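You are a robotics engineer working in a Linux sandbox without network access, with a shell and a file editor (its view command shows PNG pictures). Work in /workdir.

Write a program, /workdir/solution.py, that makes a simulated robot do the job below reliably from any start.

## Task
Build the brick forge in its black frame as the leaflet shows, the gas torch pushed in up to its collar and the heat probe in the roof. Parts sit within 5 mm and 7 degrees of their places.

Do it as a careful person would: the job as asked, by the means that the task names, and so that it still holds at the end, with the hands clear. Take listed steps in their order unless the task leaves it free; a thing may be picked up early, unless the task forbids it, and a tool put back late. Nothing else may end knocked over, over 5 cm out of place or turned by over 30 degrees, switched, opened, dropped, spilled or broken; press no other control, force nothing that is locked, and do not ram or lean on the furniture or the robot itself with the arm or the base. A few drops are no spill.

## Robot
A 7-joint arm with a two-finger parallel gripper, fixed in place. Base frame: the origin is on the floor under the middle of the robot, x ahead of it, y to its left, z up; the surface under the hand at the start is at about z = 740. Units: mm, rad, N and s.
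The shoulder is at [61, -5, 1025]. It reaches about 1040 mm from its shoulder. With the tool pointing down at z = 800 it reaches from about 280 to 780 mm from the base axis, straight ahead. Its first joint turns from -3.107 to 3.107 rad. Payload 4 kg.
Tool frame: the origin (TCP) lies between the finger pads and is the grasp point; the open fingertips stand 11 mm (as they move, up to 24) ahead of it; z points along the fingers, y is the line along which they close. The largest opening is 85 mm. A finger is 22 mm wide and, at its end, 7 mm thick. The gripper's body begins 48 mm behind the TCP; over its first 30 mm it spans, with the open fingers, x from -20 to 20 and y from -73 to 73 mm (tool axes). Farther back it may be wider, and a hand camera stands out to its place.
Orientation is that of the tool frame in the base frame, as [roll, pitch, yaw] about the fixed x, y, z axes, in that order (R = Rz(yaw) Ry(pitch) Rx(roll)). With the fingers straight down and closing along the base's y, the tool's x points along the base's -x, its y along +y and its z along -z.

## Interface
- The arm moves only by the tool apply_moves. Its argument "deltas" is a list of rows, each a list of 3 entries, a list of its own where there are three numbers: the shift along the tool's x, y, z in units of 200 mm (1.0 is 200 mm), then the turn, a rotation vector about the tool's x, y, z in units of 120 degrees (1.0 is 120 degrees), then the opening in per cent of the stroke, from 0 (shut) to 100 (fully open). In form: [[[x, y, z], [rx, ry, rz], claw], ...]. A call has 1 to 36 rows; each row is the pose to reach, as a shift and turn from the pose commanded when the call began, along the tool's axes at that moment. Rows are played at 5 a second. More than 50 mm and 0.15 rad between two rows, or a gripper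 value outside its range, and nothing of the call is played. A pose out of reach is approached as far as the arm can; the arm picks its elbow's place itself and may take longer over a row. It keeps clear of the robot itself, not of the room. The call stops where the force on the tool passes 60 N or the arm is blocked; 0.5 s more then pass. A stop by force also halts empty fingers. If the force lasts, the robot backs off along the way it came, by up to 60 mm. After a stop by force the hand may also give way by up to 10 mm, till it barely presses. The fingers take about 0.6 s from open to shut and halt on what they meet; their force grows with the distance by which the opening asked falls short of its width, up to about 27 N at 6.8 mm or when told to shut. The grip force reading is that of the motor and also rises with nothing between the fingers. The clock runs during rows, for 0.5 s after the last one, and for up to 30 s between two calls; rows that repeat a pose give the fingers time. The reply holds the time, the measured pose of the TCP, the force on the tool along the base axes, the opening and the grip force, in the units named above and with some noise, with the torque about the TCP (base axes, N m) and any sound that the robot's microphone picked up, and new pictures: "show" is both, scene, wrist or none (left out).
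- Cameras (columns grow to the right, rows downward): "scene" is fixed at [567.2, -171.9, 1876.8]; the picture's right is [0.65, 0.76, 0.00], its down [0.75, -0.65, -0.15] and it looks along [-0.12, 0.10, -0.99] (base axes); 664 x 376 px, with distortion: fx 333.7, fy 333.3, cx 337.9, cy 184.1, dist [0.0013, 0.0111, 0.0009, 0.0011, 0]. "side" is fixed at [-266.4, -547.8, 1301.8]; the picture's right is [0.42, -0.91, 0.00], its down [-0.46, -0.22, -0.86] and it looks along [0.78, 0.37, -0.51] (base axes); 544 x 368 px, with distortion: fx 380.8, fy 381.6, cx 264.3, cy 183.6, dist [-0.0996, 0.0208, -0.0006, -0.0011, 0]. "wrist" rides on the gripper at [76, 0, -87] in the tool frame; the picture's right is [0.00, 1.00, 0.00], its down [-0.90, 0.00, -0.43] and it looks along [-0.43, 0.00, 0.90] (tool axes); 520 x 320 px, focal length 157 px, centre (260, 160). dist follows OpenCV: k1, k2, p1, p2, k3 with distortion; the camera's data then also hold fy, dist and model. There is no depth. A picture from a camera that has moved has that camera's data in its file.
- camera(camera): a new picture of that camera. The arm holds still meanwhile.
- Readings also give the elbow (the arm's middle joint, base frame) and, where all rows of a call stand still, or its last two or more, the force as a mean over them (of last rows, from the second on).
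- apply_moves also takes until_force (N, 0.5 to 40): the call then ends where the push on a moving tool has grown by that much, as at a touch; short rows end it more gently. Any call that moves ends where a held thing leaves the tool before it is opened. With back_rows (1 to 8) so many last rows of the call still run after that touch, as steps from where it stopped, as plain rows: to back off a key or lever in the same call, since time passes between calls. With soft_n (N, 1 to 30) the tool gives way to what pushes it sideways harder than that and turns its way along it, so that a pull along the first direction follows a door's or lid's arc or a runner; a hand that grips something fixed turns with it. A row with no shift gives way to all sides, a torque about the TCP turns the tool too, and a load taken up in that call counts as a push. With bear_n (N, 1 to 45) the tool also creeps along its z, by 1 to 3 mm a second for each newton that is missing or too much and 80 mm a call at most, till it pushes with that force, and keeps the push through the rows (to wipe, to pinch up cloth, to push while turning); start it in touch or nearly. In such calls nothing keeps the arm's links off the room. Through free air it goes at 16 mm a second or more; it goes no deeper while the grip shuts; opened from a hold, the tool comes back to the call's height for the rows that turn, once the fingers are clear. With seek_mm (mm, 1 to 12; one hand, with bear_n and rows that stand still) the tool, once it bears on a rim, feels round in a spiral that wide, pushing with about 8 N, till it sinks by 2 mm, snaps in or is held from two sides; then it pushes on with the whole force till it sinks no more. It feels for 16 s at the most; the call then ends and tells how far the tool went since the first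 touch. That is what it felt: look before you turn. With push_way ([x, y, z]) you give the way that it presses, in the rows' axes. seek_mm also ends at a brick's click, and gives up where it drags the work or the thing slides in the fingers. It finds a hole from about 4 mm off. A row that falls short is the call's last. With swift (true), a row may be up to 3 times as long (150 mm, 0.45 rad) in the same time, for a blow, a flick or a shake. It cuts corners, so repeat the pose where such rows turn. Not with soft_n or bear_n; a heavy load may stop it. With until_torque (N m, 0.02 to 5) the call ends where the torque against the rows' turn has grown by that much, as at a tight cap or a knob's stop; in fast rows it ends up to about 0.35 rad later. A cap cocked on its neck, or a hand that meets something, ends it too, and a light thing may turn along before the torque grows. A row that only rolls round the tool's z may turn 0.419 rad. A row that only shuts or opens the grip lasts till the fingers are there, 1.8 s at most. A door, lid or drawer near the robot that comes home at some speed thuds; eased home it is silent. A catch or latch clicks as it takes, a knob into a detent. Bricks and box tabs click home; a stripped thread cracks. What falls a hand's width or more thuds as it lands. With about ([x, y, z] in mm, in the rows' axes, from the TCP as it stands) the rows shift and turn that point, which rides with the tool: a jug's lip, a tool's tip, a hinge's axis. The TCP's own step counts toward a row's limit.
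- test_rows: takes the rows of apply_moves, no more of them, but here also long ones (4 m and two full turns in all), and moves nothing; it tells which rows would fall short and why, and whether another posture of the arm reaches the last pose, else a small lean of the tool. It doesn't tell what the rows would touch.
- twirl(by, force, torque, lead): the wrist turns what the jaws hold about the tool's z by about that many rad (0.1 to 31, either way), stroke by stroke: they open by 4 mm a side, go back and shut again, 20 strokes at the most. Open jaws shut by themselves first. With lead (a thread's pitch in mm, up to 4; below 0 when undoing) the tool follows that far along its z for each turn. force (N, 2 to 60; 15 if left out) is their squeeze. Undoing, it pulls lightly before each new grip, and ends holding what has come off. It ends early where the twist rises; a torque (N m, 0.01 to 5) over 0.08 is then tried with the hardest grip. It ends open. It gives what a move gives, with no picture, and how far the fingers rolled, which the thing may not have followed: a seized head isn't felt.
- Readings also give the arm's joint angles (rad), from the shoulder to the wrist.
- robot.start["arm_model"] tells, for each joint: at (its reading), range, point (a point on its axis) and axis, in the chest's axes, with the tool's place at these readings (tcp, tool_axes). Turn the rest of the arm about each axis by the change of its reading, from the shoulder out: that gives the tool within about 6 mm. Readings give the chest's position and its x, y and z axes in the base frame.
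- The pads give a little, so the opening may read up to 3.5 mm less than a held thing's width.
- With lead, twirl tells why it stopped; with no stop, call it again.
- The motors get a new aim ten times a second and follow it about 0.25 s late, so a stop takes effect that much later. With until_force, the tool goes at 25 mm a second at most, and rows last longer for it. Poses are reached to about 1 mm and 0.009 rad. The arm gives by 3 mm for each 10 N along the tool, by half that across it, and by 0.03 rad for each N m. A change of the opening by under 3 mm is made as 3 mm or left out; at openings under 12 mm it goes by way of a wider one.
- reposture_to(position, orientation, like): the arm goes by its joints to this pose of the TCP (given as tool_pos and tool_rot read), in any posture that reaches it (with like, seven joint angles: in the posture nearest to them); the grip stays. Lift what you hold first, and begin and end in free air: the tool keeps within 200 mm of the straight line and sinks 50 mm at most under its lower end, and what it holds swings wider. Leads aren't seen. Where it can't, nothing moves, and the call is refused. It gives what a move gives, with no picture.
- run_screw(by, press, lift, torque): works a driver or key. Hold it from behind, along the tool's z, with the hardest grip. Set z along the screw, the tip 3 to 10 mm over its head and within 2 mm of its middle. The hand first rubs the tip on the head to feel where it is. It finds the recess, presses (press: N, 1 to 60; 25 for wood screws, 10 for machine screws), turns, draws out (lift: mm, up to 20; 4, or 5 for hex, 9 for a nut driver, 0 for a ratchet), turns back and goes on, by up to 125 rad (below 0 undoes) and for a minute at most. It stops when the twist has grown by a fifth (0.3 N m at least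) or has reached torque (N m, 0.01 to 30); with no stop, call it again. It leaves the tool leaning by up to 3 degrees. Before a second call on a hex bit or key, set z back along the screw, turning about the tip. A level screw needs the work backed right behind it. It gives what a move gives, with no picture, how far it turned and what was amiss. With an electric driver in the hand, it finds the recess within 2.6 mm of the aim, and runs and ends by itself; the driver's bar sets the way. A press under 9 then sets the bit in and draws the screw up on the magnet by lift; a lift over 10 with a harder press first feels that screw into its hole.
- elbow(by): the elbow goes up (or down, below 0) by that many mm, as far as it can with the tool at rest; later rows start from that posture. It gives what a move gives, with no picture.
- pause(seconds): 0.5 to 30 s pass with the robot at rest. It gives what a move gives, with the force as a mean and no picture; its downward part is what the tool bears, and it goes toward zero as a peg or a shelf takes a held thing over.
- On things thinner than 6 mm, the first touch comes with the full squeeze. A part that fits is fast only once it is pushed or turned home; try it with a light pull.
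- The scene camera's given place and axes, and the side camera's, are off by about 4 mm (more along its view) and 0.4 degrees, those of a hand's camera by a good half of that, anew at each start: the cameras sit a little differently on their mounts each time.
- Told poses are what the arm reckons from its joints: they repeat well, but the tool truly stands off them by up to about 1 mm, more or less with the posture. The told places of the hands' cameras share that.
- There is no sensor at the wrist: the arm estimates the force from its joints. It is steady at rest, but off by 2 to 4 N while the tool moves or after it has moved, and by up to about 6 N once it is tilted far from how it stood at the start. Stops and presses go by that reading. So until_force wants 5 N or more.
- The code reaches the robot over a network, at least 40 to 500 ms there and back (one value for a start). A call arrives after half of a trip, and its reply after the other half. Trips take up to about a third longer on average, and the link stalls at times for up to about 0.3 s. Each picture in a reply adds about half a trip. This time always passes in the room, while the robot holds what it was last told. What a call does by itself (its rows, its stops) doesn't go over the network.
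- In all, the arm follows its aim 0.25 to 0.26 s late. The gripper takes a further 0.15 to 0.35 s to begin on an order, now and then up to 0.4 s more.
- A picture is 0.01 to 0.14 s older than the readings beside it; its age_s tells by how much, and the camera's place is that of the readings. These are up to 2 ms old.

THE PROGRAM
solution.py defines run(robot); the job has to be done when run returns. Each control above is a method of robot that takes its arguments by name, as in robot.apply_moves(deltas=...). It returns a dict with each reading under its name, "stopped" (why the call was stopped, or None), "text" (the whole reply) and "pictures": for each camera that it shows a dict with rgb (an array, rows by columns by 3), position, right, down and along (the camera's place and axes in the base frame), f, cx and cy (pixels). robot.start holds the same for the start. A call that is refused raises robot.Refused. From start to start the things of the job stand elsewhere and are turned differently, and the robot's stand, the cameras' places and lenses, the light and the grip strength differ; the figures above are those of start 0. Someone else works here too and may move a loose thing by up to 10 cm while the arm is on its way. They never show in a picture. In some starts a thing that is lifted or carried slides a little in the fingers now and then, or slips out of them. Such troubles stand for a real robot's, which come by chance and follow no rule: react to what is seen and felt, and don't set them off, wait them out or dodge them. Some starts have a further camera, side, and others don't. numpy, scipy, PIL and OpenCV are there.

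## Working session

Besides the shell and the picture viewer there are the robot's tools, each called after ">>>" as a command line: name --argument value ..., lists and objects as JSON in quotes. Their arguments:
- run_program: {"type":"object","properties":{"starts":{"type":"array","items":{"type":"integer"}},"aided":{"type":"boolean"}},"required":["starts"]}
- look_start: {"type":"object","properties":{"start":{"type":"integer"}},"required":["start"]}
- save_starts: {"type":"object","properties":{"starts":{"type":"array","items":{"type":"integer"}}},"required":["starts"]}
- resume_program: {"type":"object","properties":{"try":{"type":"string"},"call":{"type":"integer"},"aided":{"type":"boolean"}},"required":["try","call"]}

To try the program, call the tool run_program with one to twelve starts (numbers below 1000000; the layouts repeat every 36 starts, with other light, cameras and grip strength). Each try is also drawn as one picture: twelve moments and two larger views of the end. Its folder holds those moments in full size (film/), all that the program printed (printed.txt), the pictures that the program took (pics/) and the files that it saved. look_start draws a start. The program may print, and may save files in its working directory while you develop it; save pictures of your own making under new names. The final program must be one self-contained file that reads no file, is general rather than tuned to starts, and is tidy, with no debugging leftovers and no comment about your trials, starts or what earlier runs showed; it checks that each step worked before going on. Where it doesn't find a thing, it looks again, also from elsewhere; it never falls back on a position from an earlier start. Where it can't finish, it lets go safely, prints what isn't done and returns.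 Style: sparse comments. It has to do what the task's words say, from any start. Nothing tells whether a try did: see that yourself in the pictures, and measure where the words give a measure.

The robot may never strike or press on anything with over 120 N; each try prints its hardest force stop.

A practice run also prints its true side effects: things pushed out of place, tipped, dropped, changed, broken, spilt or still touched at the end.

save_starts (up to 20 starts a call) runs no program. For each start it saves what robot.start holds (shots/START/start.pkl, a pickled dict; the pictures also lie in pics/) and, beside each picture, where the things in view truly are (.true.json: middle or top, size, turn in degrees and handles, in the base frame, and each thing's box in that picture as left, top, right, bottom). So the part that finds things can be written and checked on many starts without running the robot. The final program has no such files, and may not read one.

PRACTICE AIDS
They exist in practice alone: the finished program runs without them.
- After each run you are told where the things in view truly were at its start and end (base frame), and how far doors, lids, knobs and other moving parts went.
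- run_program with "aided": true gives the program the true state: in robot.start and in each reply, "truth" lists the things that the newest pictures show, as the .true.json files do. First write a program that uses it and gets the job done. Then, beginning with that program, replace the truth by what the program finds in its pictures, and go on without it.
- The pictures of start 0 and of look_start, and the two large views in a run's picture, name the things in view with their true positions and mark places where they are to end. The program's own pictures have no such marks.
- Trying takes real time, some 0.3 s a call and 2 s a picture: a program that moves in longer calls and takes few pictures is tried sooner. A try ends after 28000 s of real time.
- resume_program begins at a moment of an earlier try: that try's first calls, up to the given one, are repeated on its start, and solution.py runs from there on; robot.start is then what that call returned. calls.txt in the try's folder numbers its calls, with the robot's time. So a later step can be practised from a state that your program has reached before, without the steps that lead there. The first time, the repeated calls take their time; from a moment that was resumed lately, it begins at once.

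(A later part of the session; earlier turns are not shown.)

```bash
cd /workdir; cat src/g_plan.py
```

```text
# ---------------------------------------------------------------- planning

class Step:
    """A part's place in the frame's axes, and the offsets by which it gets there.

    The first offset is above all else, the second is the last one in free air. A part that goes into the part of
    another step, its base, follows that one's shift."""

    def __init__(self, name, shape, place, entry, R=None, base=None):
        self.name, self.shape, self.T, self.base = name, shape, pose(place, R), base
        self.entry = np.array(entry, float)
        self.inward = EY if shape is TORCH else -EZ
        across, size = EZ if shape is TORCH else EY, 3.0 if shape is PROBE else 1.4
        self.nudges = [size * (a * EX + b * across) for a, b in NUDGES]
        # A part in a hole is guided by it, and the probe adds its own play to that of its brick.
        self.play = SEATED + 6 * shape.is_round * (1 - np.abs(self.inward)) - 0.9 * (shape is CROWN) * EY

    def goals(self, world):
        if self.shape is PROBE:
            turns = [EX * a for a in np.arange(16) * np.pi / 8]
        else:
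            turns = [0 * EX] + ([] if self.shape is TORCH else list(np.pi * np.eye(3)))
        T = world.frame.T @ self.T
        if self.base in world.placed:
            T = shifted(T, (world.placed[self.base].at - apply(world.frame.T, self.base.T[:3, 3])) * [1, 1, 0])
        return [T @ pose(R=rot(w)) for w in turns]

    def nearest(self, world, T):
        return min(self.goals(world), key=lambda goal: apart(goal, T)[1])

    def way(self, world, T):
        return [shifted(T, world.frame.T[:3, :3] @ d) for d in self.entry]

    def error(self, world, thing):
        """How far the thing's corners, or the ends of its axis, lie from their places, in the frame's axes."""
        P = np.outer(self.shape.profile[[0, -1], 0], EX) if self.shape.is_round else self.shape.boxes.corners()[0]
        return (apply(thing.T, P) - apply(self.nearest(world, thing.T), P)) @ world.frame.T[:3, :3]

    def seated(self, world, thing, slack=0.0):
        return (np.abs(self.error(world, thing)) < self.play + slack).all()


def wall_step(name, side):
    """In beside the posts' flanges, back to the plate, out to the posts, down."""
    entry = [(-4, -16, 104), (-4, -16, 36), (-3, -15, 23), (0.8, -15, 23), (0.8, 1.2, 23), (0.5, 1, 0)]
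    return Step(name, WALL, (0, 44.5 * side, LEDGE + 38), np.multiply(entry, (1, side, 1)))


def roof_step(name, end):
    entry = [(-4, 0, 50), (-4, 0, 26), (-4, 0, 6), (1, 0, 5), (1, 0, 0)]
    return Step(name, ROOF, (52 * end, 0, EAVES + 16), np.multiply(entry, (end, 1, 1)))


def door_step(name, side):
    entry = [(-12, 0, 110), (-7, 0, 30), (0.3, 0, 20), (0.3, 0, 0)]
    return Step(name, DOOR, (-97, 40.5 * side, FLOOR + 41), entry)


SEATED = np.array([3.5, 3.5, 2.4])
NUDGES = ((0, 0), (0, -1), (0, 1), (-1, 0), (1, 0), (0, -2), (0, 2))
EAVES = LEDGE + 76
PLAIN, DRILLED = wall_step("plain wall", 1), wall_step("drilled wall", -1)
MIDDLE = Step("drilled roof brick", CROWN, (0, 0, EAVES + 26), [(0, 0, 64), (0, 0, 42), (0, 0, 0)])
STEPS = [
    Step("hearth slab", HEARTH, (0, 0, FLOOR + 11),
         [(-4, 0, 110), (-4, 0, 48), (-4, 0, 22), (0.6, 0, 17), (0.6, 0, 0)]),
    PLAIN, DRILLED,
    Step("back brick", BACK, (60, 0, FLOOR + 51.75), [(-6, 0, 92), (-6, 0, 68), (-5, 0, 6), (0.5, 0, 5), (0.5, 0, 0)]),
    roof_step("back roof brick", 1), roof_step("front roof brick", -1), MIDDLE,
    Step("gas torch", TORCH, (0, -120.5, 58), [(0, -42, 65), (0, -38, 24), (0, -35, 0.5), (0, 0, 0.5)],
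         rot(EZ * np.pi / 2), DRILLED),
    Step("heat probe", PROBE, (0, 0, EAVES + 32.5), [(0, 0, 96), (0, 0, 76), (0, 0, 0)], rot(EY * np.pi / 2), MIDDLE),
    door_step("left door", 1), door_step("right door", -1)]
TILTS = [s * t for t in (0, 0.12, 0.24, 0.37, 0.5, 0.65, 0.8, 0.92) for s in {1, -1 if t else 1}]
OVERHEAD = 96.0
WIDEST, RELEASE = 78.0, 10.0
ROOMY, TIGHT = 2.5, 0.5
NOTHING = Boxes([], [])
# Ways across the table: how high the load goes, and how near the shoulder it is drawn.
DETOURS = ((0, np.inf), (135, np.inf), (180, np.inf), (135, 600), (200, np.inf), (200, 560), (240, 520), (300, 480))


def last_step(shape):
    return max(k for k, step in enumerate(STEPS) if step.shape is shape)


def levelled(T):
    """The same pose of a turned shape, rolled so that its y axis lies level."""
    y = np.cross(EZ, T[:3, 0]) if abs(T[2, 0]) < 0.98 else T[:3, 1]
    return facing(T[:3, 3], np.cross(T[:3, 0], y), T[:3, 0])


def holds(thing):
    """Where the pads may take the thing: point, closing axis, top, how far the tips pass the point, width, cost."""
    if thing.shape is TORCH:
        spots = [(x, 21, abs(x - 26) / 40) for x in (30, 36, 23, 10, -8, -28)] + [(76, 25, 2.5)]
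        return [(EX * x, EY, EZ, d, w, c + (13 - d) / 16) for x, w, c in spots for d in (13, 9, 5)]
    if thing.shape is PROBE:
        spots = ((-35.5, 28, 0), (-4, 10, 2.5), (10, 10, 3), (24, 10, 4))
        return [(EX * x, EY, EZ, d, w, c + (9 - d) / 8) for x, w, c in spots for d in (9, 6, 4)]
    h, axes, found = thing.shape.boxes.h[0], np.eye(3), []
    k = np.abs(thing.T[2, :3]).argmax()
    top = axes[k] * np.sign(thing.T[2, k])
    for j in (j for j in range(3) if j != k and h[j] < WIDEST / 2):
        i = 3 - j - k
        for shift, depth in itertools.product((0, -5, 5, -14, 14, -26, 26, -42, 42), (28, 20, 14, 10)):
            if abs(shift) < max(h[i] - 10, 6) and depth < 2 * h[k]:
                cost = abs(shift) / 18 + (shift / 30) ** 2 + 12 / depth + (depth < 12) + (h[j] > h[i]) * 0.1
                found.append((axes[i] * shift + top * (h[k] - depth / 2), axes[j], top, depth / 2, 2 * h[j], cost))
    return found


def turns_needed(shape, T):
    """How many quarter turns in the hand, each about the line along which the fingers close, set a brick upright."""
    k = np.abs(T[2, :3]).argmax()
    return 0 if shape.is_round or k == 2 else 1 if shape.boxes.h[0][1 - k] < WIDEST / 2 else 2


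class Grip:
    """G is the tool in the thing's axes, T the tool at the pick. A leaning pick tips the thing into line with it."""

    def __init__(self, G, T, width, cost, lean):
        self.G, self.T, self.width, self.cost, self.lean = G, T, width, cost, lean
        self.opening = self.approach = self.lift = None


# A move with no step sets the thing aside, away from some boxes.
Move = collections.namedtuple("Move", "thing grip step away")
Push = collections.namedtuple("Push", "thing down end up")


class World:
    def __init__(self, kin, table, half):
        self.kin, self.table, self.half = kin, table, half
        self.frame, self.fixed, self.loose, self.placed, self.failed = None, [], [], {}, []
        x, y = half + 20
        self.top = Boxes.spans([(-x, x, -y, y, -50, 0)]).at(table)
        self.overhead = Boxes.spans([(-x, x, -y, y, 0, OVERHEAD - 12)]).at(table)
        self.room = Boxes.join([
            Boxes.spans(mirrored([(-x, x, y, y + 50, 0, 900)]) + [(x, x + 50, -y, y, 0, 900)]).at(table),
            Boxes.spans([(-65, 65, -65, 65, 0, 360)]).at(flat(*kin.shoulder[:2], 0))])

    @property
    def forge(self):
        return [self.frame, *self.placed.values()]

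    @property
    def things(self):
        return self.forge + self.fixed + self.loose

    @property
    def undone(self):
        return [step for step in STEPS if step not in self.placed]

    def solid(self, *without):
        return Boxes.join([self.room] + [t.boxes for t in self.things if t not in without])

    def covering(self, step):
        """The later steps whose parts stand in the way of this one's."""
        way = self.placed[step].shape.boxes.along(step.way(self, step.nearest(self, self.placed[step].T)))
        return [s for s in STEPS[STEPS.index(step) + 1:] if s in self.placed and way.gap(self.placed[s].boxes) < -0.8]

    def unplace(self, step):
        for later in self.covering(step):
            if later in self.placed:
                self.unplace(later)
        self.loose.append(self.placed.pop(step))

    def bed(self, thing):
        """Sets a thing that lies nearly at rest exactly on the table or in its stand; tells whether it does."""
        T = levelled(thing.T) if thing.shape.is_round else thing.T
        stands = [t for t in self.fixed if t.shape is CRADLE and np.hypot(*(t.at - thing.at)[:2]) < 15]
        play = 3.5 if thing.boxes.gap(self.solid(thing, *stands)) > 1 else 0.5
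        for rest in [pose(CRADLED * EZ)] if stands else thing.shape.rests:
            up = T[:3, :3] @ rest[2, :3]
            if np.linalg.norm(up - EZ) < 0.025 * play and abs(T[2, 3] - TABLE - rest[2, 3]) < play:
                thing.T = shifted(turned(T, np.cross(up, EZ)), (TABLE + rest[2, 3] - T[2, 3]) * EZ)
                return True
        return False

    def reachable(self, poses):
        return all(self.kin.ease(T) > 0 for T in poses)

    def route(self, A, B, body, solid):
        """Rows from A to B that keep the body clear of everything; None where there are none."""
        need, wide = min(12, body.along([A, B]).gap(solid) - 1.5), Boxes.join([solid, self.overhead])
        for level, far in DETOURS:
            up, down = (self.climb(T, body, level, far) for T in (A, B))
            rows = through(A, up) + self.kin.sweep(up[-1], down[-1]) + through(down[-1], down[::-1] + [B])
            poses = through(A, rows, 20)
            midway = [T for T in poses if all(np.hypot(*(T - E)[:2, 3]) > 30 or apart(T, E)[1] > 0.35 for E in (A, B))]
            if all(self.kin.ease(T) > -0.06 for T in (up[-1], down[-1])) and body.along(midway).gap(wide) > 12 \
                    and body.along(poses).gap(solid) > need:
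                return rows
        return None

    def climb(self, T, body, level, far):
        """Poses that lift the body to that level, as straight as the arm can, and then draw it in."""
        levels = np.arange(body.at(T).corners()[..., 2].min() - TABLE + 33, level + 32, 33).clip(max=level)
        return [self.raised(T, body, h) for h in levels] + [self.raised(T, body, level, far)]

    def raised(self, T, body, level, far=np.inf):
        """The pose with the body lifted to that level; where the wrist cannot follow, the whole arm swings up."""
        out = (T[:3, 3] - self.kin.shoulder) * [1, 1, 0]
        up = max(0, TABLE + level - body.at(T).corners()[..., 2].min())
        lifted = self.kin.within(shifted(T, up * EZ - unit(out) * max(0, np.linalg.norm(out) - far)))
        if self.kin.ease(lifted) > -0.06:
            return lifted
        return turned(T, np.cross(out, EZ) * up / (out @ out), self.kin.shoulder)

    def grips(self, thing):
        """All ways to take the thing from above, the most promising first."""
        is_round = thing.shape.is_round
        if is_round:
            thing.T = levelled(thing.T)
        leans = (0, 0.2, -0.2, 0.4, -0.4, 0.6, -0.6) if is_round else (0, 0.08, 0.15, 0.22, 0.3, 0.38, 0.46, -0.2, -0.4)
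        if is_round and abs(thing.T[2, 0]) > 0.7:
            leans = np.arange(-5, 7) * np.pi / 6
        outward, options = heading(azimuth(thing.at - self.kin.shoulder)), []
        for p, axis, top, beyond, width, cost in holds(thing):
            along, about = np.cross(axis, top), apply(thing.T, p)
            hinge = thing.T[:3, :3] @ along
            hinge = hinge * (1 if is_round or np.cross(hinge, -EZ) @ outward > 0 else -1)
            turns = [turned(np.eye(4), hinge * lean, about) @ thing.T for lean in leans]
            for tilt in TILTS:
                z = along * np.sin(tilt) - top * np.cos(tilt)
                G = facing(p + z * (beyond - fingertip(width)), z, np.cross(axis, z))
                for G in (G, G * [-1, -1, 1, 1]):
                    base = cost + 2.5 * thing.shape.end_on(apply(G, EYE))
                    for lean, turn in zip(leans, turns):
                        T, lean = turn @ G, 0 if is_round else abs(lean)
                        if T[2, 2] < -0.55:
                            options.append(Grip(G, T, width, base + 8 * lean + (lean > 0) + 3 * (1 + T[2, 2]), lean))
        return sorted(options, key=lambda g: g.cost)

    def rise(self, T, way, body):
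        """Poses that lead from T along the way till the body is above all loose things."""
        far = max(45, (TABLE + OVERHEAD + 4 - body.at(T).corners()[..., 2].min()) / way[2])
        return [self.kin.within(shifted(T, way * s)) for s in np.linspace(0, far, int(far / 14) + 2)[1:]]

    def pick(self, thing, grip, solid, margin):
        """Finds the grip its opening and its ways in and out. Gives the cost of their tightness, or None."""
        shut = hand(round(grip.width))
        own = thing.shape.boxes.at(inv(grip.G))
        if shut.at(grip.T).gap(self.top) < 1.5 or shut.grown(-0.6).gap(own) < -0.5 * thing.shape.is_round:
            return None
        if shut.at(grip.T).gap(solid) < margin + 0.5:
            return None
        options = []
        for spare in (26, 18, 12, 8):
            opening = min(85, round(grip.width + spare))
            body = hand(opening)
            if body.at(grip.T).gap(self.top) < 1.5:
                continue
            for way in (-grip.T[:3, 2], EZ):
                path = self.rise(grip.T, way, body)
                swept = Boxes.join([body.along([grip.T, *path]), shut.at(grip.T)])
                gap = min(swept.gap(solid), 1.5 * body.along([grip.T, *path]).gap(thing.boxes))
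                if gap > margin and self.reachable(path[-1:]):
                    options.append((5 / (gap + 0.7) - 0.001 * spare, opening, path))
                if gap > 8 or grip.T[2, 2] < -0.999:
                    break
            if options and options[-1][0] < 0.4:
                break
        if not options:
            return None
        cost, grip.opening, grip.approach = min(options, key=lambda o: o[0])
        walls = Boxes.join(t.boxes for t in self.things if t.shape is WALL)
        stuck = thing.shape is TORCH and walls.distance(apply(thing.T, 88 * EX))[0] < 3
        drawn = [shifted(grip.T, -40 * stuck * thing.T[:3, 0])]
        for way in (EZ, -grip.T[:3, 2]):
            path = self.rise(drawn[0], way, Boxes.join([shut, own]))
            grip.lift = drawn * int(stuck) + path
            if self.reachable(path[-1:]) and shut.along(grip.lift).gap(solid) > margin - 0.5 \
                    and own.along(path).gap(solid) > min(0.5, thing.boxes.gap(solid) - 1):
                return cost
        return None

    def put(self, way, width, solid, margin=1.5):
        """The cost of the hand's taking this way in and its way out again, or None."""
        end = way[-1]
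        if end[2, 2] > -0.55 or not self.reachable([end, way[0]]):
            return None
        body = hand(min(85, round(width + RELEASE)))
        swept = Boxes.join([hand(round(width)).along(through(way[0], way, 15)), body.at(end)])
        gap = min(swept.gap(solid), swept.gap(self.top))
        if gap < margin:
            return None
        for out in (-end[:3, 2], EZ):
            path = self.rise(end, out, body)
            if body.along(path).gap(solid) > margin and self.reachable(path[-1:]):
                return 3 / max(gap, 0.5) + 3 * (1 + end[2, 2]) + 2 * max(0, 0.3 - self.kin.ease(end)), path
        return None

    def seating(self, step, G, width, solid, margin):
        """The best of the step's goals for a thing held by G, as (cost, goal, way out), or None."""
        options = []
        for goal in step.goals(self):
            result = self.put(step.way(self, goal @ G), width, solid, margin)
            if result:
                options.append((result[0], goal, result[1]))
        return min(options, key=lambda o: o[0], default=None)

    def grip_for(self, thing, step, margin=ROOMY, solid=None, near=None):
        """The best grip for the step, or with no step for setting the thing aside; None where there is none."""
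        solid = solid or self.solid(thing)
        if step and turns_needed(thing.shape, thing.T):
            return None
        best, least, sequels, stop = None, np.inf, {}, np.inf
        for grip in self.grips(thing):
            if grip.cost > min(least - 0.6, stop):
                break
            ease, key = self.kin.ease(grip.T), id(grip.G)
            if not step and key not in sequels:
                sequels[key] = self.resting(thing, grip.G, grip.width)
            if step and step.shape.is_round and step.shape.end_on(apply(grip.G, EYE)):
                continue
            if ease <= 0 or not sequels.get(key, True) or grip.cost + sequels.get(key, [0])[0] > least:
                continue
            tightness = self.pick(thing, grip, solid, margin)
            if tightness is None:
                continue
            if key not in sequels:
                sequels[key] = self.seating(step, grip.G, grip.width, solid, 0.6 * margin)
            if sequels[key]:
                failures = sum(np.less(apart(T, grip.T), (12, 0.2)).all() for T in self.failed)
                cost = grip.cost + tightness + 2 * max(0, 0.3 - ease) + sequels[key][0] + 2 * failures
                if near is not None:
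                    cost += 0.4 * min(1.0, apart(near, grip.T)[1] * 5)
                if cost < least:
                    best, least = grip, cost
                    stop = min(stop, grip.cost + 1.2 + tightness) if step and not failures else stop
        return best

    def resting(self, thing, G, width):
        """How a thing held by G is best set on the table, as (cost, pose): upright, else turned a step that way."""
        options, aim = [], max(turns_needed(thing.shape, thing.T) - 1, 0)
        for T in thing.shape.rests:
            tool = T @ G
            if tool[2, 2] < -0.55 and hand(round(width)).at(tool).corners()[..., 2].min() > 1.5:
                options.append((3 * (1 + tool[2, 2]) + 10 * (turns_needed(thing.shape, T) - aim), T))
        return min(options, key=lambda o: o[0], default=None)

    def parking(self, thing, G, width, away):
        """A free place for the held thing, away from those boxes and easy to take from, as (goal, way out)."""
        rest, solid = self.resting(thing, G, width), self.solid(thing)
        if rest is None:
            return None
        P = grid(self.table, self.half)[::3, ::3]
        site = Boxes.spans([(-190, 120, -110, 110, 0, 50), (-60, 60, -270, 0, 0, 50)]).at(self.frame.T)
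        crowd = Boxes.join([solid, site, away])
        room = np.array([crowd.distance(row + 15 * EZ) for row in P])
        room = np.minimum(room, (self.half - np.abs(apply(inv(self.table), P)[..., :2])).min(2))
        far = np.linalg.norm((P - self.kin.shoulder)[..., :2], axis=2)
        outline = thing.shape.boxes.at(rest[1]).corners().reshape(-1, 3)
        outline = np.concatenate([outline * f for f in (1, 0.5, 0)])
        options = []
        for i, j in zip(*np.nonzero((room > 45) & (far > 300) & (far < 660))):
            for yaw in np.arange(8) * np.pi / 4 if i % 2 == j % 2 == 0 else ():
                T = flat(*P[i, j, :2], azimuth(P[i, j] - self.kin.shoulder) + yaw)
                u, v = np.round(apply(inv(self.table) @ T, outline)[:, :2] / (3 * CELL) + np.divide(room.shape, 2)).T
                gap = room[np.int32(u.clip(0, len(room) - 1)), np.int32(v.clip(0, room.shape[1] - 1))].min()
                cost = 60 / max(gap, 1) + abs(far[i, j] - 480) / 150 + np.linalg.norm(P[i, j] - thing.at) / 600
                if gap > 22:
                    options.append((cost, T @ rest[1]))
        turns = turns_needed(thing.shape, rest[1])
        step = next((s for s in self.undone if s.shape is thing.shape and not turns), None)
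        found = []
        for _, goal in sorted(options, key=lambda o: o[0])[:200]:
            result = self.put([shifted(goal @ G, EZ * (OVERHEAD + 4)), goal @ G], width, solid)
            if result and result[0] < 2.5 + 3 * (1 + (rest[1] @ G)[2, 2]):
                found.append((goal, result[1]))
                twin = Thing(thing.shape, goal)
                grip = self.grip_for(twin, step, solid=solid)
                if grip and (step or self.resting(twin, grip.G, grip.width)[0] < 5):
                    return found[-1]
                if len(found) > 5:
                    break
        return found[0] if found else None

    def hinders(self, step, thing):
        """The loose things that keep the thing from being brought to the step's place."""
        goal = Thing(step.shape, step.goals(self)[0])
        path = step.shape.boxes.along(through(goal.T, step.way(self, goal.T)[::-1], 15))
        near = sorted((t for t in self.loose if t is not thing and t.boxes.distance(goal.at)[0] < 220),
                      key=lambda t: t.boxes.distance(goal.at)[0])
        chamber = Boxes.spans([(-114, 77, -61, 61, 0, 150)]).at(self.frame.T)
        inside = [t for t in near if t.boxes.gap(path) < 4 or t.boxes.gap(chamber) < -1]
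        if inside:
            return sorted(inside, key=lambda t: -last_step(t.shape))
        tools = {id(g.G): g for g in self.grips(goal)[:600]}.values()
        for count in range(len(near) + 1):
            solid = self.solid(thing, *near[:count])
            if any(self.seating(step, g.G, g.width, solid, 0.6 * ROOMY) for g in tools):
                return near[count - 1:count] if count else []
        return []

    def walled_in(self, part):
        """The loose things, but for that part, that the growing forge would put out of the hand's reach."""
        found = []
        for thing in self.loose:
            last = last_step(thing.shape)
            if thing is not part and thing.boxes.distance(self.frame.at)[0] < 200 and last:
                built = [s.shape.boxes.at(self.frame.T @ s.T) for s in STEPS[:last]]
                solid = Boxes.join([self.solid(*self.loose)] + built)
                if not self.grip_for(thing, None, solid=solid):
                    found.append(thing)
        return found

    def next_move(self, step, thing):
        """What to carry next for the step's sake; None where nothing helps."""
        place = step.shape.boxes.at(step.goals(self)[0]).grown(70)
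        for other in self.hinders(step, thing):
            move = self.aside(other, place)
            if move:
                return move
        grip = self.grip_for(thing, step)
        return Move(thing, grip, step, NOTHING) if grip else self.aside(thing, NOTHING)

    def aside(self, thing, away, waiting=()):
        """The move that sets the thing aside, or first a neighbour that is in the hand's way, or else a push."""
        grip = self.grip_for(thing, None)
        if grip is None and len(waiting) < 2:
            bare = self.solid(*self.loose)
            grip = self.grip_for(thing, None, solid=bare) or self.grip_for(thing, None, TIGHT, bare)
            if grip:
                swept = hand(grip.opening).along([grip.T, *grip.approach, *grip.lift])
                swept = Boxes.join([swept, thing.shape.boxes.at(inv(grip.G)).along(grip.lift)])
                for other in sorted(self.loose, key=lambda t: t.boxes.gap(swept)):
                    if other is not thing and other not in waiting and other.boxes.gap(swept) < ROOMY + 1:
                        move = self.aside(other, Boxes.join([away, thing.boxes.grown(60)]), (*waiting, thing))
                        if move:
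                            return move
                grip = self.grip_for(thing, None, TIGHT)
        return Move(thing, grip, None, away) if grip else self.push(thing)

    def push(self, thing):
        """A push with shut fingers that slides the thing to where it can be taken, or a far one nearer; else None."""
        solid, size = self.solid(thing), np.ptp(thing.shape.boxes.corners(), axis=(0, 1))
        length = max((thing.T[:3, :3] * size).T, key=lambda v: np.hypot(*v[:2]))
        ways = [heading(azimuth(length) + turn * np.pi / 4) for turn in (0, 4, 2, 6, 1, 3, 5, 7)]
        out = (thing.at - self.kin.shoulder) * [1, 1, 0]
        inward = [way for way in ways if np.linalg.norm(out) > 760 and way @ unit(out) < -0.6]
        for freeing, options, lengths in ((True, ways, (45, 80, 120)), (False, inward, (120, 80, 45))):
            for way, far in itertools.product(options, lengths):
                twin = Thing(thing.shape, shifted(thing.T, far * way))
                swept = thing.shape.boxes.along(between(thing.T, twin.T, 8))
                if swept.gap(solid) > min(1, thing.boxes.gap(solid) - 1) \
                        and (np.abs(apply(inv(self.table), twin.at)[:2]) < self.half - 50).all() \
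                        and (not freeing or self.grip_for(twin, None, 2 * ROOMY, solid)):
                    push = self.stroke(thing, way, far, Boxes.join([solid, self.top]))
                    if push:
                        return push
        return None

    def stroke(self, thing, way, far, solid):
        """The fingers' way down behind the thing, on with it so far, and up again.

        Fingers that slant far over the thing hook its top edge, and straighten as they draw it along."""
        body, side, corners = hand(0), np.cross(EZ, way), thing.boxes.corners()
        rear = np.r_[thing.at[:2], max(corners[..., 2].min(), TABLE)] + way * ((corners - thing.at) @ way).min()
        slants = itertools.product((0, -0.3, 0.3, 0.7, -0.7, -1, -1.2, -1.45, -1.75),
                                   (0, 0.15, -0.15, 0.35, -0.35, 0.6, -0.6), (0, 0.2, -0.2, 0.5, -0.5, 0.8, -0.8))
        for (ahead, across, off), x in itertools.product(sorted(slants, key=np.linalg.norm), (side, -side, way, -way)):
            z, hook = unit(ahead * way + across * side - EZ), ahead < -0.5
            tip = rear + 45 * off * side + (np.clip(np.ptp(corners[..., 2]) - 2, 14, 31) if hook else 9) * EZ
            poses = (facing(tip - back * way - fingertip(0) * z, z, x) for back in range(12, 90, 3))
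            T = next((T for T in itertools.takewhile(lambda T: self.reachable([T]), poses)
                      if body.at(T).gap(thing.boxes) > 4), None)
            if T is None or body.at(T).gap(solid) < 2 or body.at(shifted(T, 40 * way)).gap(thing.boxes) > -3:
                continue
            end = shifted(turned(T, hook * far / 300 * np.cross(way, EZ), apply(T, fingertip(0) * EZ)), (far + 6) * way)
            back = shifted(end, -6 * way)
            down, up = self.rise(T, EZ, hand(85))[::-1] + [T], [back] + self.rise(back, EZ, body)
            if self.reachable([down[0], end, up[-1]]) and body.along(down).gap(thing.boxes) > 3 \
                    and body.along(down + between(T, end, 10) + up).gap(solid) > 2:
                return Push(thing, down, end, up)
        return None
```

```bash
cd /workdir; cat src/h_job.py
```

```text
# ---------------------------------------------------------------- the job

# Camera places over the table: share of its span as seen from the shoulder, distance, and the tool's outward lean.
ROUND = ((0.15, 520, 0.42), (0.5, 520, 0.42), (0.85, 520, 0.42), (0.7, 460, 0.03), (0.3, 460, 0.03))
OTHER_ROUND = ((0.05, 450, 0.2), (0.3, 620, 0.35), (0.5, 400, 0.05), (0.7, 620, 0.35), (0.95, 450, 0.2))


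class Job:
    def __init__(self, robot):
        self.arm = Arm(robot)
        self.kin = self.arm.kin
        self.world = self.span = self.home = self.held = self.grip = self.G = self.width = None
        self.stands, self.harmless, self.cleared = [], [], False

    # -------- looking

    def table_span(self):
        """The bearings from the shoulder between which the scene camera shows the table."""
        view = View(self.arm.robot.start["pictures"]["scene"], Camera())
        a, r = np.meshgrid(np.linspace(-1.9, 1.9, 190), np.linspace(450, 750, 30))
        P = np.dstack([r * np.cos(a), r * np.sin(a), 0 * r]) + [*self.kin.shoulder[:2], TABLE]
        view.camera.learn_table([view], P)
        tone, ok = view.sample(view.tone, P)
        return np.percentile(a[ok & view.camera.is_table(tone)], [3, 97])

    def look_round(self, places):
        poses = []
        for share, far, lean in places:
            out = heading(np.interp(share, (0, 1), self.span))
            eye = far * out + [*self.kin.shoulder[:2], TABLE + 400]
            poses.append(self.arm.aimed(eye, np.tan(lean) * out - EZ, out))
        if self.home is None:
            self.home = poses[0]
            self.arm.reposture(self.home)
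        views = []
        for T in poses if apart(self.arm.aim, poses[0])[0] < apart(self.arm.aim, poses[-1])[0] else poses[::-1]:
            if self.world is None:
                self.arm.play(self.kin.sweep(self.arm.aim, T), 85)
            else:
                self.travel(T, 85)
            views.append(self.arm.look())
        return views

    def first_survey(self):
        self.span = self.table_span()
        views = self.look_round(ROUND)
        self.arm.camera.learn_table(views, grid(flat(*heading(self.span.mean())[:2] * 550, 0), (300, 300))[::3, ::3])
        for again in (True, False):
            table, half = find_table(views)
            finder = Finder(views, table, half, [])
            leaflet = finder.fixture(LEAFLET, Boxes([7, 0, 0], [7, 210, 5]), 3, turns=(-0.5, 0.5), colour="steel")
            frame = finder.fixture(FRAME, FRAME.boxes, 8, turns=(0, 2 * np.pi))
            if frame or not again:
                break
            views += self.look_round(OTHER_ROUND)
        if not frame:
            raise Trouble("the frame is not in sight")
        large = [frame] + [t for shape in (WALL, CROWN, ROOF, HEARTH) for t in finder.bricks(shape, 1, 0.5)]
        fit(large, [STANDING] * len(large), views, finder.known, (3, 2, 2, 1.5), spread(0.45, 0.0009))
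        self.world = World(self.kin, table, half)
        self.world.frame, self.world.loose = frame, large[1:]
        self.world.fixed = self.stands = [leaflet] if leaflet else []
        self.take_stock(views)
        views += self.measure_frame(views)
        if not self.take_stock(views):
            self.take_stock(views + self.look_round(OTHER_ROUND))

    def measure_frame(self, views):
        """Close views with the hand turned three ways tell the frame's place and the camera's own."""
        world, close = self.world, []
        middle = apply(world.frame.T, (-20, -30, 0))
        for turn in (-1.8, 0, 1.8):
            x = heading(azimuth(middle - self.kin.shoulder) + turn)
            T = self.arm.aimed(middle + 45 * x + 255 * EZ, -EZ, x)
            if world.reachable([T]):
                self.travel(T)
                close.append(self.arm.look())
        still = [t for t in world.loose if not t.shape.is_round]
        fit([world.frame] + still, [STANDING] * (1 + len(still)), views + close, world.things,
            (10, 8, 6, 5, 4, 3, 3, 2, 2, 1.5, 1.5, 1.2), spread(2.5, 0.005))
        return close

    def take_stock(self, views):
        """Keeps the loose parts that the views show where they were and seeks the rest; tells whether all are found."""
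        world = self.world
        kept = [t for t in world.loose if stays(t, views, world.things)]
        finder = Finder(views, world.table, world.half, world.forge + self.stands + kept)
        for step in world.undone[:1]:
            if step.shape.is_round and finder.missing(step.shape):
                way = step.way(world, step.goals(world)[0])
                finder.best_of([Thing(step.shape, T) for T in through(way[1], way[2:], 9)])
        for shape in PARTS:
            if not shape.is_round:
                finder.bricks(shape, sure=0.7)
        if not any(t.shape is HOLDER for t in self.stands):
            self.stands += filter(None, [finder.fixture(HOLDER, HOLDER.boxes.pick([0]), 69, (10, 35))])
        for shape in sorted(PARTS, key=lambda s: not s.is_round):
            while finder.missing(shape) and finder.anywhere(shape):
                pass
        world.loose = [t for t in finder.known if t.shape in PARTS and t not in world.forge]
        if not any(t.shape is CRADLE for t in self.stands):
            self.stands += filter(None, [finder.cradle(next((t for t in world.loose if t.shape is TORCH), None))])
        world.fixed, self.cleared = self.stands + finder.leftovers(), False
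        for thing in world.loose:
            slide(thing, views, world.things)
            note_holes(thing, views, world.things)
        return not any(finder.missing(shape) for shape in PARTS)

    def check_placed(self, views):
        """Counts those placed parts as loose again that the views show out of their places.

        What is built in below the eaves is held by the frame, and too little of it shows to judge by."""
        world = self.world
        for step, covered in reversed([(step, world.covering(step)) for step in world.placed]):
            thing = world.placed[step]
            good, total = edge_count(thing, views, world.things)
            if total < (200 if covered else 60) or covered and step.T[2, 3] < EAVES:
                continue
            others, best = [t for t in world.things if t is not thing], thing
            for tie in (spread((6, 6, 0.3), (0.003, 0.003, 0.06)), FREE):
                twin = Thing(step.shape, best.T)
                fit([twin], [tie], views, others, (4, 3, 2, 1.5, 1.5))
                slide(twin, views, others)
                better = edge_count(twin, views, others)[0]
                if better > good + 0.15 * total + 20:
                    best, good = twin, better
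            moved = best is not thing and not step.seated(world, best, 1.0)
            faint = not covered and (good / total < 0.42 or good / total + agreement(best, views, others) < 1.2)
            if moved or not covered:
                thing.T = best.T
            if moved or faint or shows_through(thing, views, others):
                print(f"the {step.name} is out of its place")
                world.unplace(step)

    def survey(self, spot):
        views = self.look_about(spot) + self.look_round(ROUND)
        if np.linalg.norm((spot - self.world.frame.at)[:2]) < 250:
            self.check_placed(views)
        if not self.take_stock(views):
            self.take_stock(views + self.look_round(OTHER_ROUND))

    def look_from(self, eye, target):
        """A view of the target from about the eye's place, if the arm can get there."""
        out, solid = heading(azimuth(eye - self.kin.shoulder)), self.world.solid()
        for lean, turn in itertools.product((0, 0.3, 0.55), (0, 0.8, -0.8, 1.6, -1.6, 2.4, -2.4)):
            T = self.arm.aimed(eye, np.tan(lean) * out - EZ, rot(EZ * turn) @ out)
            x, y, z = apply(inv(T @ self.arm.lens), target)
            if abs(x) < 1.1 * z and -0.65 * z < y < 0 and self.world.reachable([T]):
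                if hand(85).at(T).gap(solid) > 15 and self.world.route(self.arm.aim, T, hand(85), solid):
                    self.travel(T, 85)
                    return [self.arm.look()]
        return []

    def look_about(self, point):
        """Close views of the point from three sides."""
        views = []
        for turn in (-2.0, 0, 2.0):
            x = heading(azimuth(point - self.kin.shoulder) + turn)
            for lean in (0, 0.25, 0.5):
                z = np.tan(lean) * heading(azimuth(point - self.kin.shoulder)) - EZ
                T = self.arm.aimed([*(point + 95 * x)[:2], TABLE + 300], z, x)
                if self.world.reachable([T]) and self.world.route(self.arm.aim, T, hand(85), self.world.solid()):
                    self.travel(T, 85)
                    views.append(self.arm.look())
                    break
        return views

    def wall_for(self, step, walls):
        """Tells the two walls apart by the hole, looking at their sides till it has been seen."""
        for wall, side in itertools.product(sorted(walls, key=lambda t: t.hole[1]), (1, -1)):
            if max(t.hole @ (1, -0.25) for t in walls) < 0.1:
                views = self.look_from(wall.at + 150 * side * wall.T[:3, 1] + 190 * EZ, wall.at)
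                slide(wall, views, self.world.things)
                note_holes(wall, views, self.world.things)
        if max(t.hole[1] for t in walls) < 0.25:
            raise Trouble("the walls cannot be told apart")
        plain, drilled = sorted(walls, key=lambda t: (t.hole[0] + 0.03) / (t.hole[1] + 0.2))
        return drilled if step is DRILLED else plain

    def part_for(self, step):
        world = self.world
        parts = [t for t in world.loose if t.shape is step.shape]
        if len(parts) < (sum(s.shape is WALL for s in world.undone) if step.shape is WALL else 1):
            raise Trouble(f"the {step.name} is not in sight")
        if step.shape is WALL and len(parts) == 2:
            return self.wall_for(step, parts)
        return min(parts, key=lambda t: np.linalg.norm(t.at - step.goals(world)[0][:3, 3]))

    def confirm(self, thing, view):
        """Refines a loose thing's place from a close view, and checks that nothing about it has been moved."""
        world, before = self.world, thing.T
        tie = STANDING if world.bed(thing) else spread((6, 6, 0.7), (0.02, 0.02, 0.1))
        fit([thing], [tie], [view], world.things, (8, 5, 3, 2, 1.5))
        slide(thing, [view], world.things)
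        if apart(before, thing.T)[0] > 15 or support(thing, [view], world.things) < 0.55 \
                or agreement(thing, [view], world.things) < 0.48:
            thing.T = before
            raise Trouble(f"the {thing.name} is not where it was")
        note_holes(thing, [view], world.things)
        spots = [p for p in strange_spots(view, thing.at, world)
                 if all(np.linalg.norm(p - q) > 30 for q in self.harmless)]
        self.harmless += spots
        if spots:
            raise Trouble(f"something new lies near the {thing.name}")

    def see_held(self, view):
        """Finds how the held thing has slid or swivelled between the fingers; tells whether it could be made out."""
        pad = apply(view.tool, EZ * (fingertip(self.width) - 10))
        self.held.T = view.tool @ inv(self.G)
        seen = track_held(self.held, facing(pad, view.tool[:3, 1], -EZ), view, self.world.things)
        self.G = inv(self.held.T) @ view.tool
        return seen

    def see_forge(self, view):
        """The arm's own errors change with its posture, so the forge is placed anew in the present view."""
        tie = spread((0.25, 0.25, 0.1), (1e-4, 1e-4, 0.002))
        fit([self.world.forge], [tie], [view], self.world.things, (2.5, 1.5, 1.2))

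    # -------- moving

    def body(self, jaws=0):
        """The hand and what it holds, in the tool frame."""
        if self.held:
            return Boxes.join([hand(round(self.width)), self.held.shape.boxes.at(inv(self.G))])
        return hand(round(max(self.arm.opening, jaws)))

    def travel(self, T, jaws=None):
        rows = self.world.route(self.arm.aim, T, self.body(jaws or 0), self.world.solid(self.held))
        if rows is None:
            raise Trouble("no free way for the arm")
        arrived = self.arm.cruise(rows, jaws)
        self.check_hold()
        if not arrived:
            raise Trouble("the arm was stopped on its way")

    def check_hold(self):
        if self.held and self.arm.opening < self.width - 6:
            thing, self.held = self.held, None
            self.world.loose.remove(thing)
            self.arm.grip(self.width)
            raise Trouble(f"the {thing.name} has slipped out of the fingers")

    def take(self, thing, grip, step):
        """Picks the thing up; tells whether the grip still served once the thing had been seen from close by."""
        arm = self.arm
        for _ in range(3):
            self.travel(grip.approach[-1], 85)
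            self.confirm(thing, arm.look())
            grip = self.world.grip_for(thing, step, near=grip.T) or self.world.grip_for(thing, step, TIGHT, near=grip.T)
            if grip is None:
                return False
            far, angle = apart(arm.aim, grip.approach[-1])
            if far < 30 and angle < 0.15:
                break
        self.travel(grip.approach[-1], grip.opening)
        self.world.failed.append(grip.T)
        arm.follow(grip.approach[-2::-1] + [grip.T], until_force=8)
        if apart(arm.T, grip.T)[0] > 3.2:
            arm.follow([grip.approach[-1]])
            raise Trouble(f"the fingers met something on their way to the {thing.name}")
        arm.grip(0)
        if not -4.5 < arm.opening - grip.width < 3 + 60 * grip.lean:
            arm.grip(grip.opening)
            arm.follow(grip.approach)
            raise Trouble(f"the fingers did not close on the {thing.name}")
        self.held, self.grip, self.width = thing, grip, grip.width
        self.G = grip.G @ pose(apply(inv(grip.T), arm.T[:3, 3]) * [1, 0, 1])
        first_try = all(apart(T, grip.T)[0] > 40 for T in self.world.failed[:-1])
        if first_try and not grip.lean and not (self.see_held(arm.look()) and apart(self.G, grip.G)[0] < 12):
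            self.let_go(grip.approach, grip.opening)
            raise Trouble(f"the {thing.name} is not between the fingers as it should be")
        self.world.failed.pop()
        arm.follow(grip.lift)
        self.check_hold()
        self.see_held(arm.look())
        return True

    def let_go(self, out, opening=None):
        self.held = None
        self.arm.grip(opening or self.width + RELEASE)
        self.arm.follow(out)

    def set_aside(self, away=NOTHING):
        """Sets the held thing on the table. One that has swivelled too far is swivelled back by its touch."""
        thing, arm, world = self.held, self.arm, self.world
        for G, avoid in itertools.product((self.G, self.grip.G), (away, NOTHING)):
            place = world.parking(thing, G, self.width, avoid)
            if place:
                break
        else:
            raise Trouble(f"no room to set the {thing.name} down")
        goal, out = place
        upright = G is self.G
        self.travel(world.raised(goal @ G, self.body(), OVERHEAD + 4))
        seen = self.see_held(arm.look())
        T = goal @ (self.G if upright else G)
        if seen and upright:
            arm.follow([shifted(T, 30 * EZ)])
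        arm.follow([shifted(T, -(1.5 if seen else 10) * EZ)], until_force=6)
        self.check_hold()
        thing.T = goal
        self.let_go([shifted(P, arm.aim[:3, 3] - out[0][:3, 3]) for P in out[1:]])

    def seat(self, step):
        """Brings the held part to its place and lets go; tells whether the way it is held allowed that."""
        world, arm, thing = self.world, self.arm, self.held
        plan = world.seating(step, self.G, self.width, world.solid(thing), -1.0)
        if plan is None:
            return False
        goal, axes = plan[1], world.frame.T[:3, :3]
        way = step.way(world, goal @ self.G)
        self.travel(way[0])
        for nudge in step.nudges:
            if arm.follow(way[1:2], until_force=9):
                arm.reckon()
            self.check_hold()
            view = arm.look()
            seen = self.see_held(view)
            self.see_forge(view)
            goal = step.nearest(world, goal)
            T = shifted(goal @ self.G, axes @ nudge)
            plan = seen and world.put(step.way(world, T), self.width, world.solid(thing), -1.0)
            if not plan:
                break
            way = step.way(world, T)
            arm.follow(way[1:] + [shifted(way[-1], 1.2 * axes @ step.inward)], until_force=9)
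            self.check_hold()
            self.see_held(arm.look())
            if step.seated(world, thing):
                thing.T = goal
                self.let_go(plan[1])
                return True
            detours = [apart(a, arm.T)[0] + apart(b, arm.T)[0] - apart(a, b)[0] for a, b in zip(way, way[1:])]
            if arm.follow(way[max(np.argmin(detours), 1):0:-1], until_force=15):
                arm.reckon()
        arm.follow(way[:1])
        if plan:
            raise Trouble(f"the {step.name} does not go into its place")
        return False

    def see_placed(self, step, thing):
        world, view = self.world, self.arm.look()
        fit([thing], [spread((2, 2, 0.5), (0.01, 0.01, 0.03))], [view], world.things, (4, 3, 2, 1.5))
        if support(thing, [view], world.things) < 0.45 or shows_through(thing, [view], world.things):
            raise Trouble(f"the {step.name} is not seen in its place")

    def shove(self, push):
        arm = self.arm
        self.travel(push.down[0], 85)
        self.confirm(push.thing, arm.look())
        arm.grip(0)
        if arm.follow(push.down[1:], until_force=8):
            arm.follow([push.end], until_force=12)
        arm.follow([shifted(T, arm.aim[:3, 3] - push.end[:3, 3]) for T in push.up])
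        self.survey(arm.aim[:3, 3])

    def carry_out(self, move):
        if isinstance(move, Push):
            self.shove(move)
        elif self.take(move.thing, move.grip, move.step):
            if move.step and self.seat(move.step):
                self.see_placed(move.step, move.thing)
            else:
                self.set_aside(move.away)

    def clear_hand(self):
        """Lifts the hand, brings the arm back into its usual posture and sets down what is held."""
        arm = self.arm
        arm.follow(self.world.rise(arm.aim, EZ, self.body()), until_force=15)
        if not arm.in_posture:
            arm.follow([self.world.raised(arm.aim, self.body(), 270)])
            arm.reposture(self.home)
        self.check_hold()
        if self.held:
            self.set_aside()

    def advance(self, step):
        """Makes one move toward the step's end, or counts it as done if its part is in place."""
        world, part, move = self.world, self.part_for(step), None
        if not step.seated(world, part, 0.5):
            moves = () if self.cleared else (world.aside(t, NOTHING) for t in world.walled_in(part))
            move = next(filter(None, moves), None)
            self.cleared = move is None
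            move = move or world.next_move(step, part)
        if move:
            self.carry_out(move)
        elif step.seated(world, part, 2.5):
            world.loose.remove(part)
            world.placed[step] = part
        else:
            raise Trouble(f"the {step.name} cannot be reached")

    def build(self):
        self.first_survey()
        world, troubled = self.world, False
        moves, troubles = collections.Counter(), collections.Counter()
        while world.undone:
            step = world.undone[0]
            moves[step] += 1
            if moves[step] > 30 or max(troubles.values(), default=0) > 6:
                raise Trouble(f"the {step.name} could not be placed")
            try:
                if troubled:
                    spot = self.arm.aim[:3, 3]
                    self.clear_hand()
                    self.survey(spot)
                    troubled = False
                self.advance(world.undone[0])
                if not world.undone:
                    self.check_placed(self.look_about(world.frame.at))
            except (Trouble, self.arm.robot.Refused) as trouble:
                print(f"{step.name}: {trouble}")
                troubles[step, str(trouble)] += 1
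                troubled = True

    def withdraw(self):
        """Leaves the hand empty and clear of everything."""
        if self.held:
            try:
                self.clear_hand()
            except Trouble:
                if self.held:
                    self.arm.follow([shifted(self.arm.aim, (TABLE - self.arm.aim[2, 3]) * EZ)], until_force=6)
                    self.let_go([shifted(self.arm.aim, 100 * EZ)])
        if self.world:
            self.travel(self.world.raised(self.arm.aim, self.body(), 280, 480))


def run(robot):
    job = Job(robot)
    for part in (job.build, job.withdraw):
        try:
            part()
        except Exception as trouble:  # whatever it is, the hand must still let go and withdraw
            print(f"stopped: {trouble}")
    undone = [step.name for step in (job.world.undone if job.world else STEPS)]
    print("not done: " + ", ".join(undone) if undone else "the forge is built")
```

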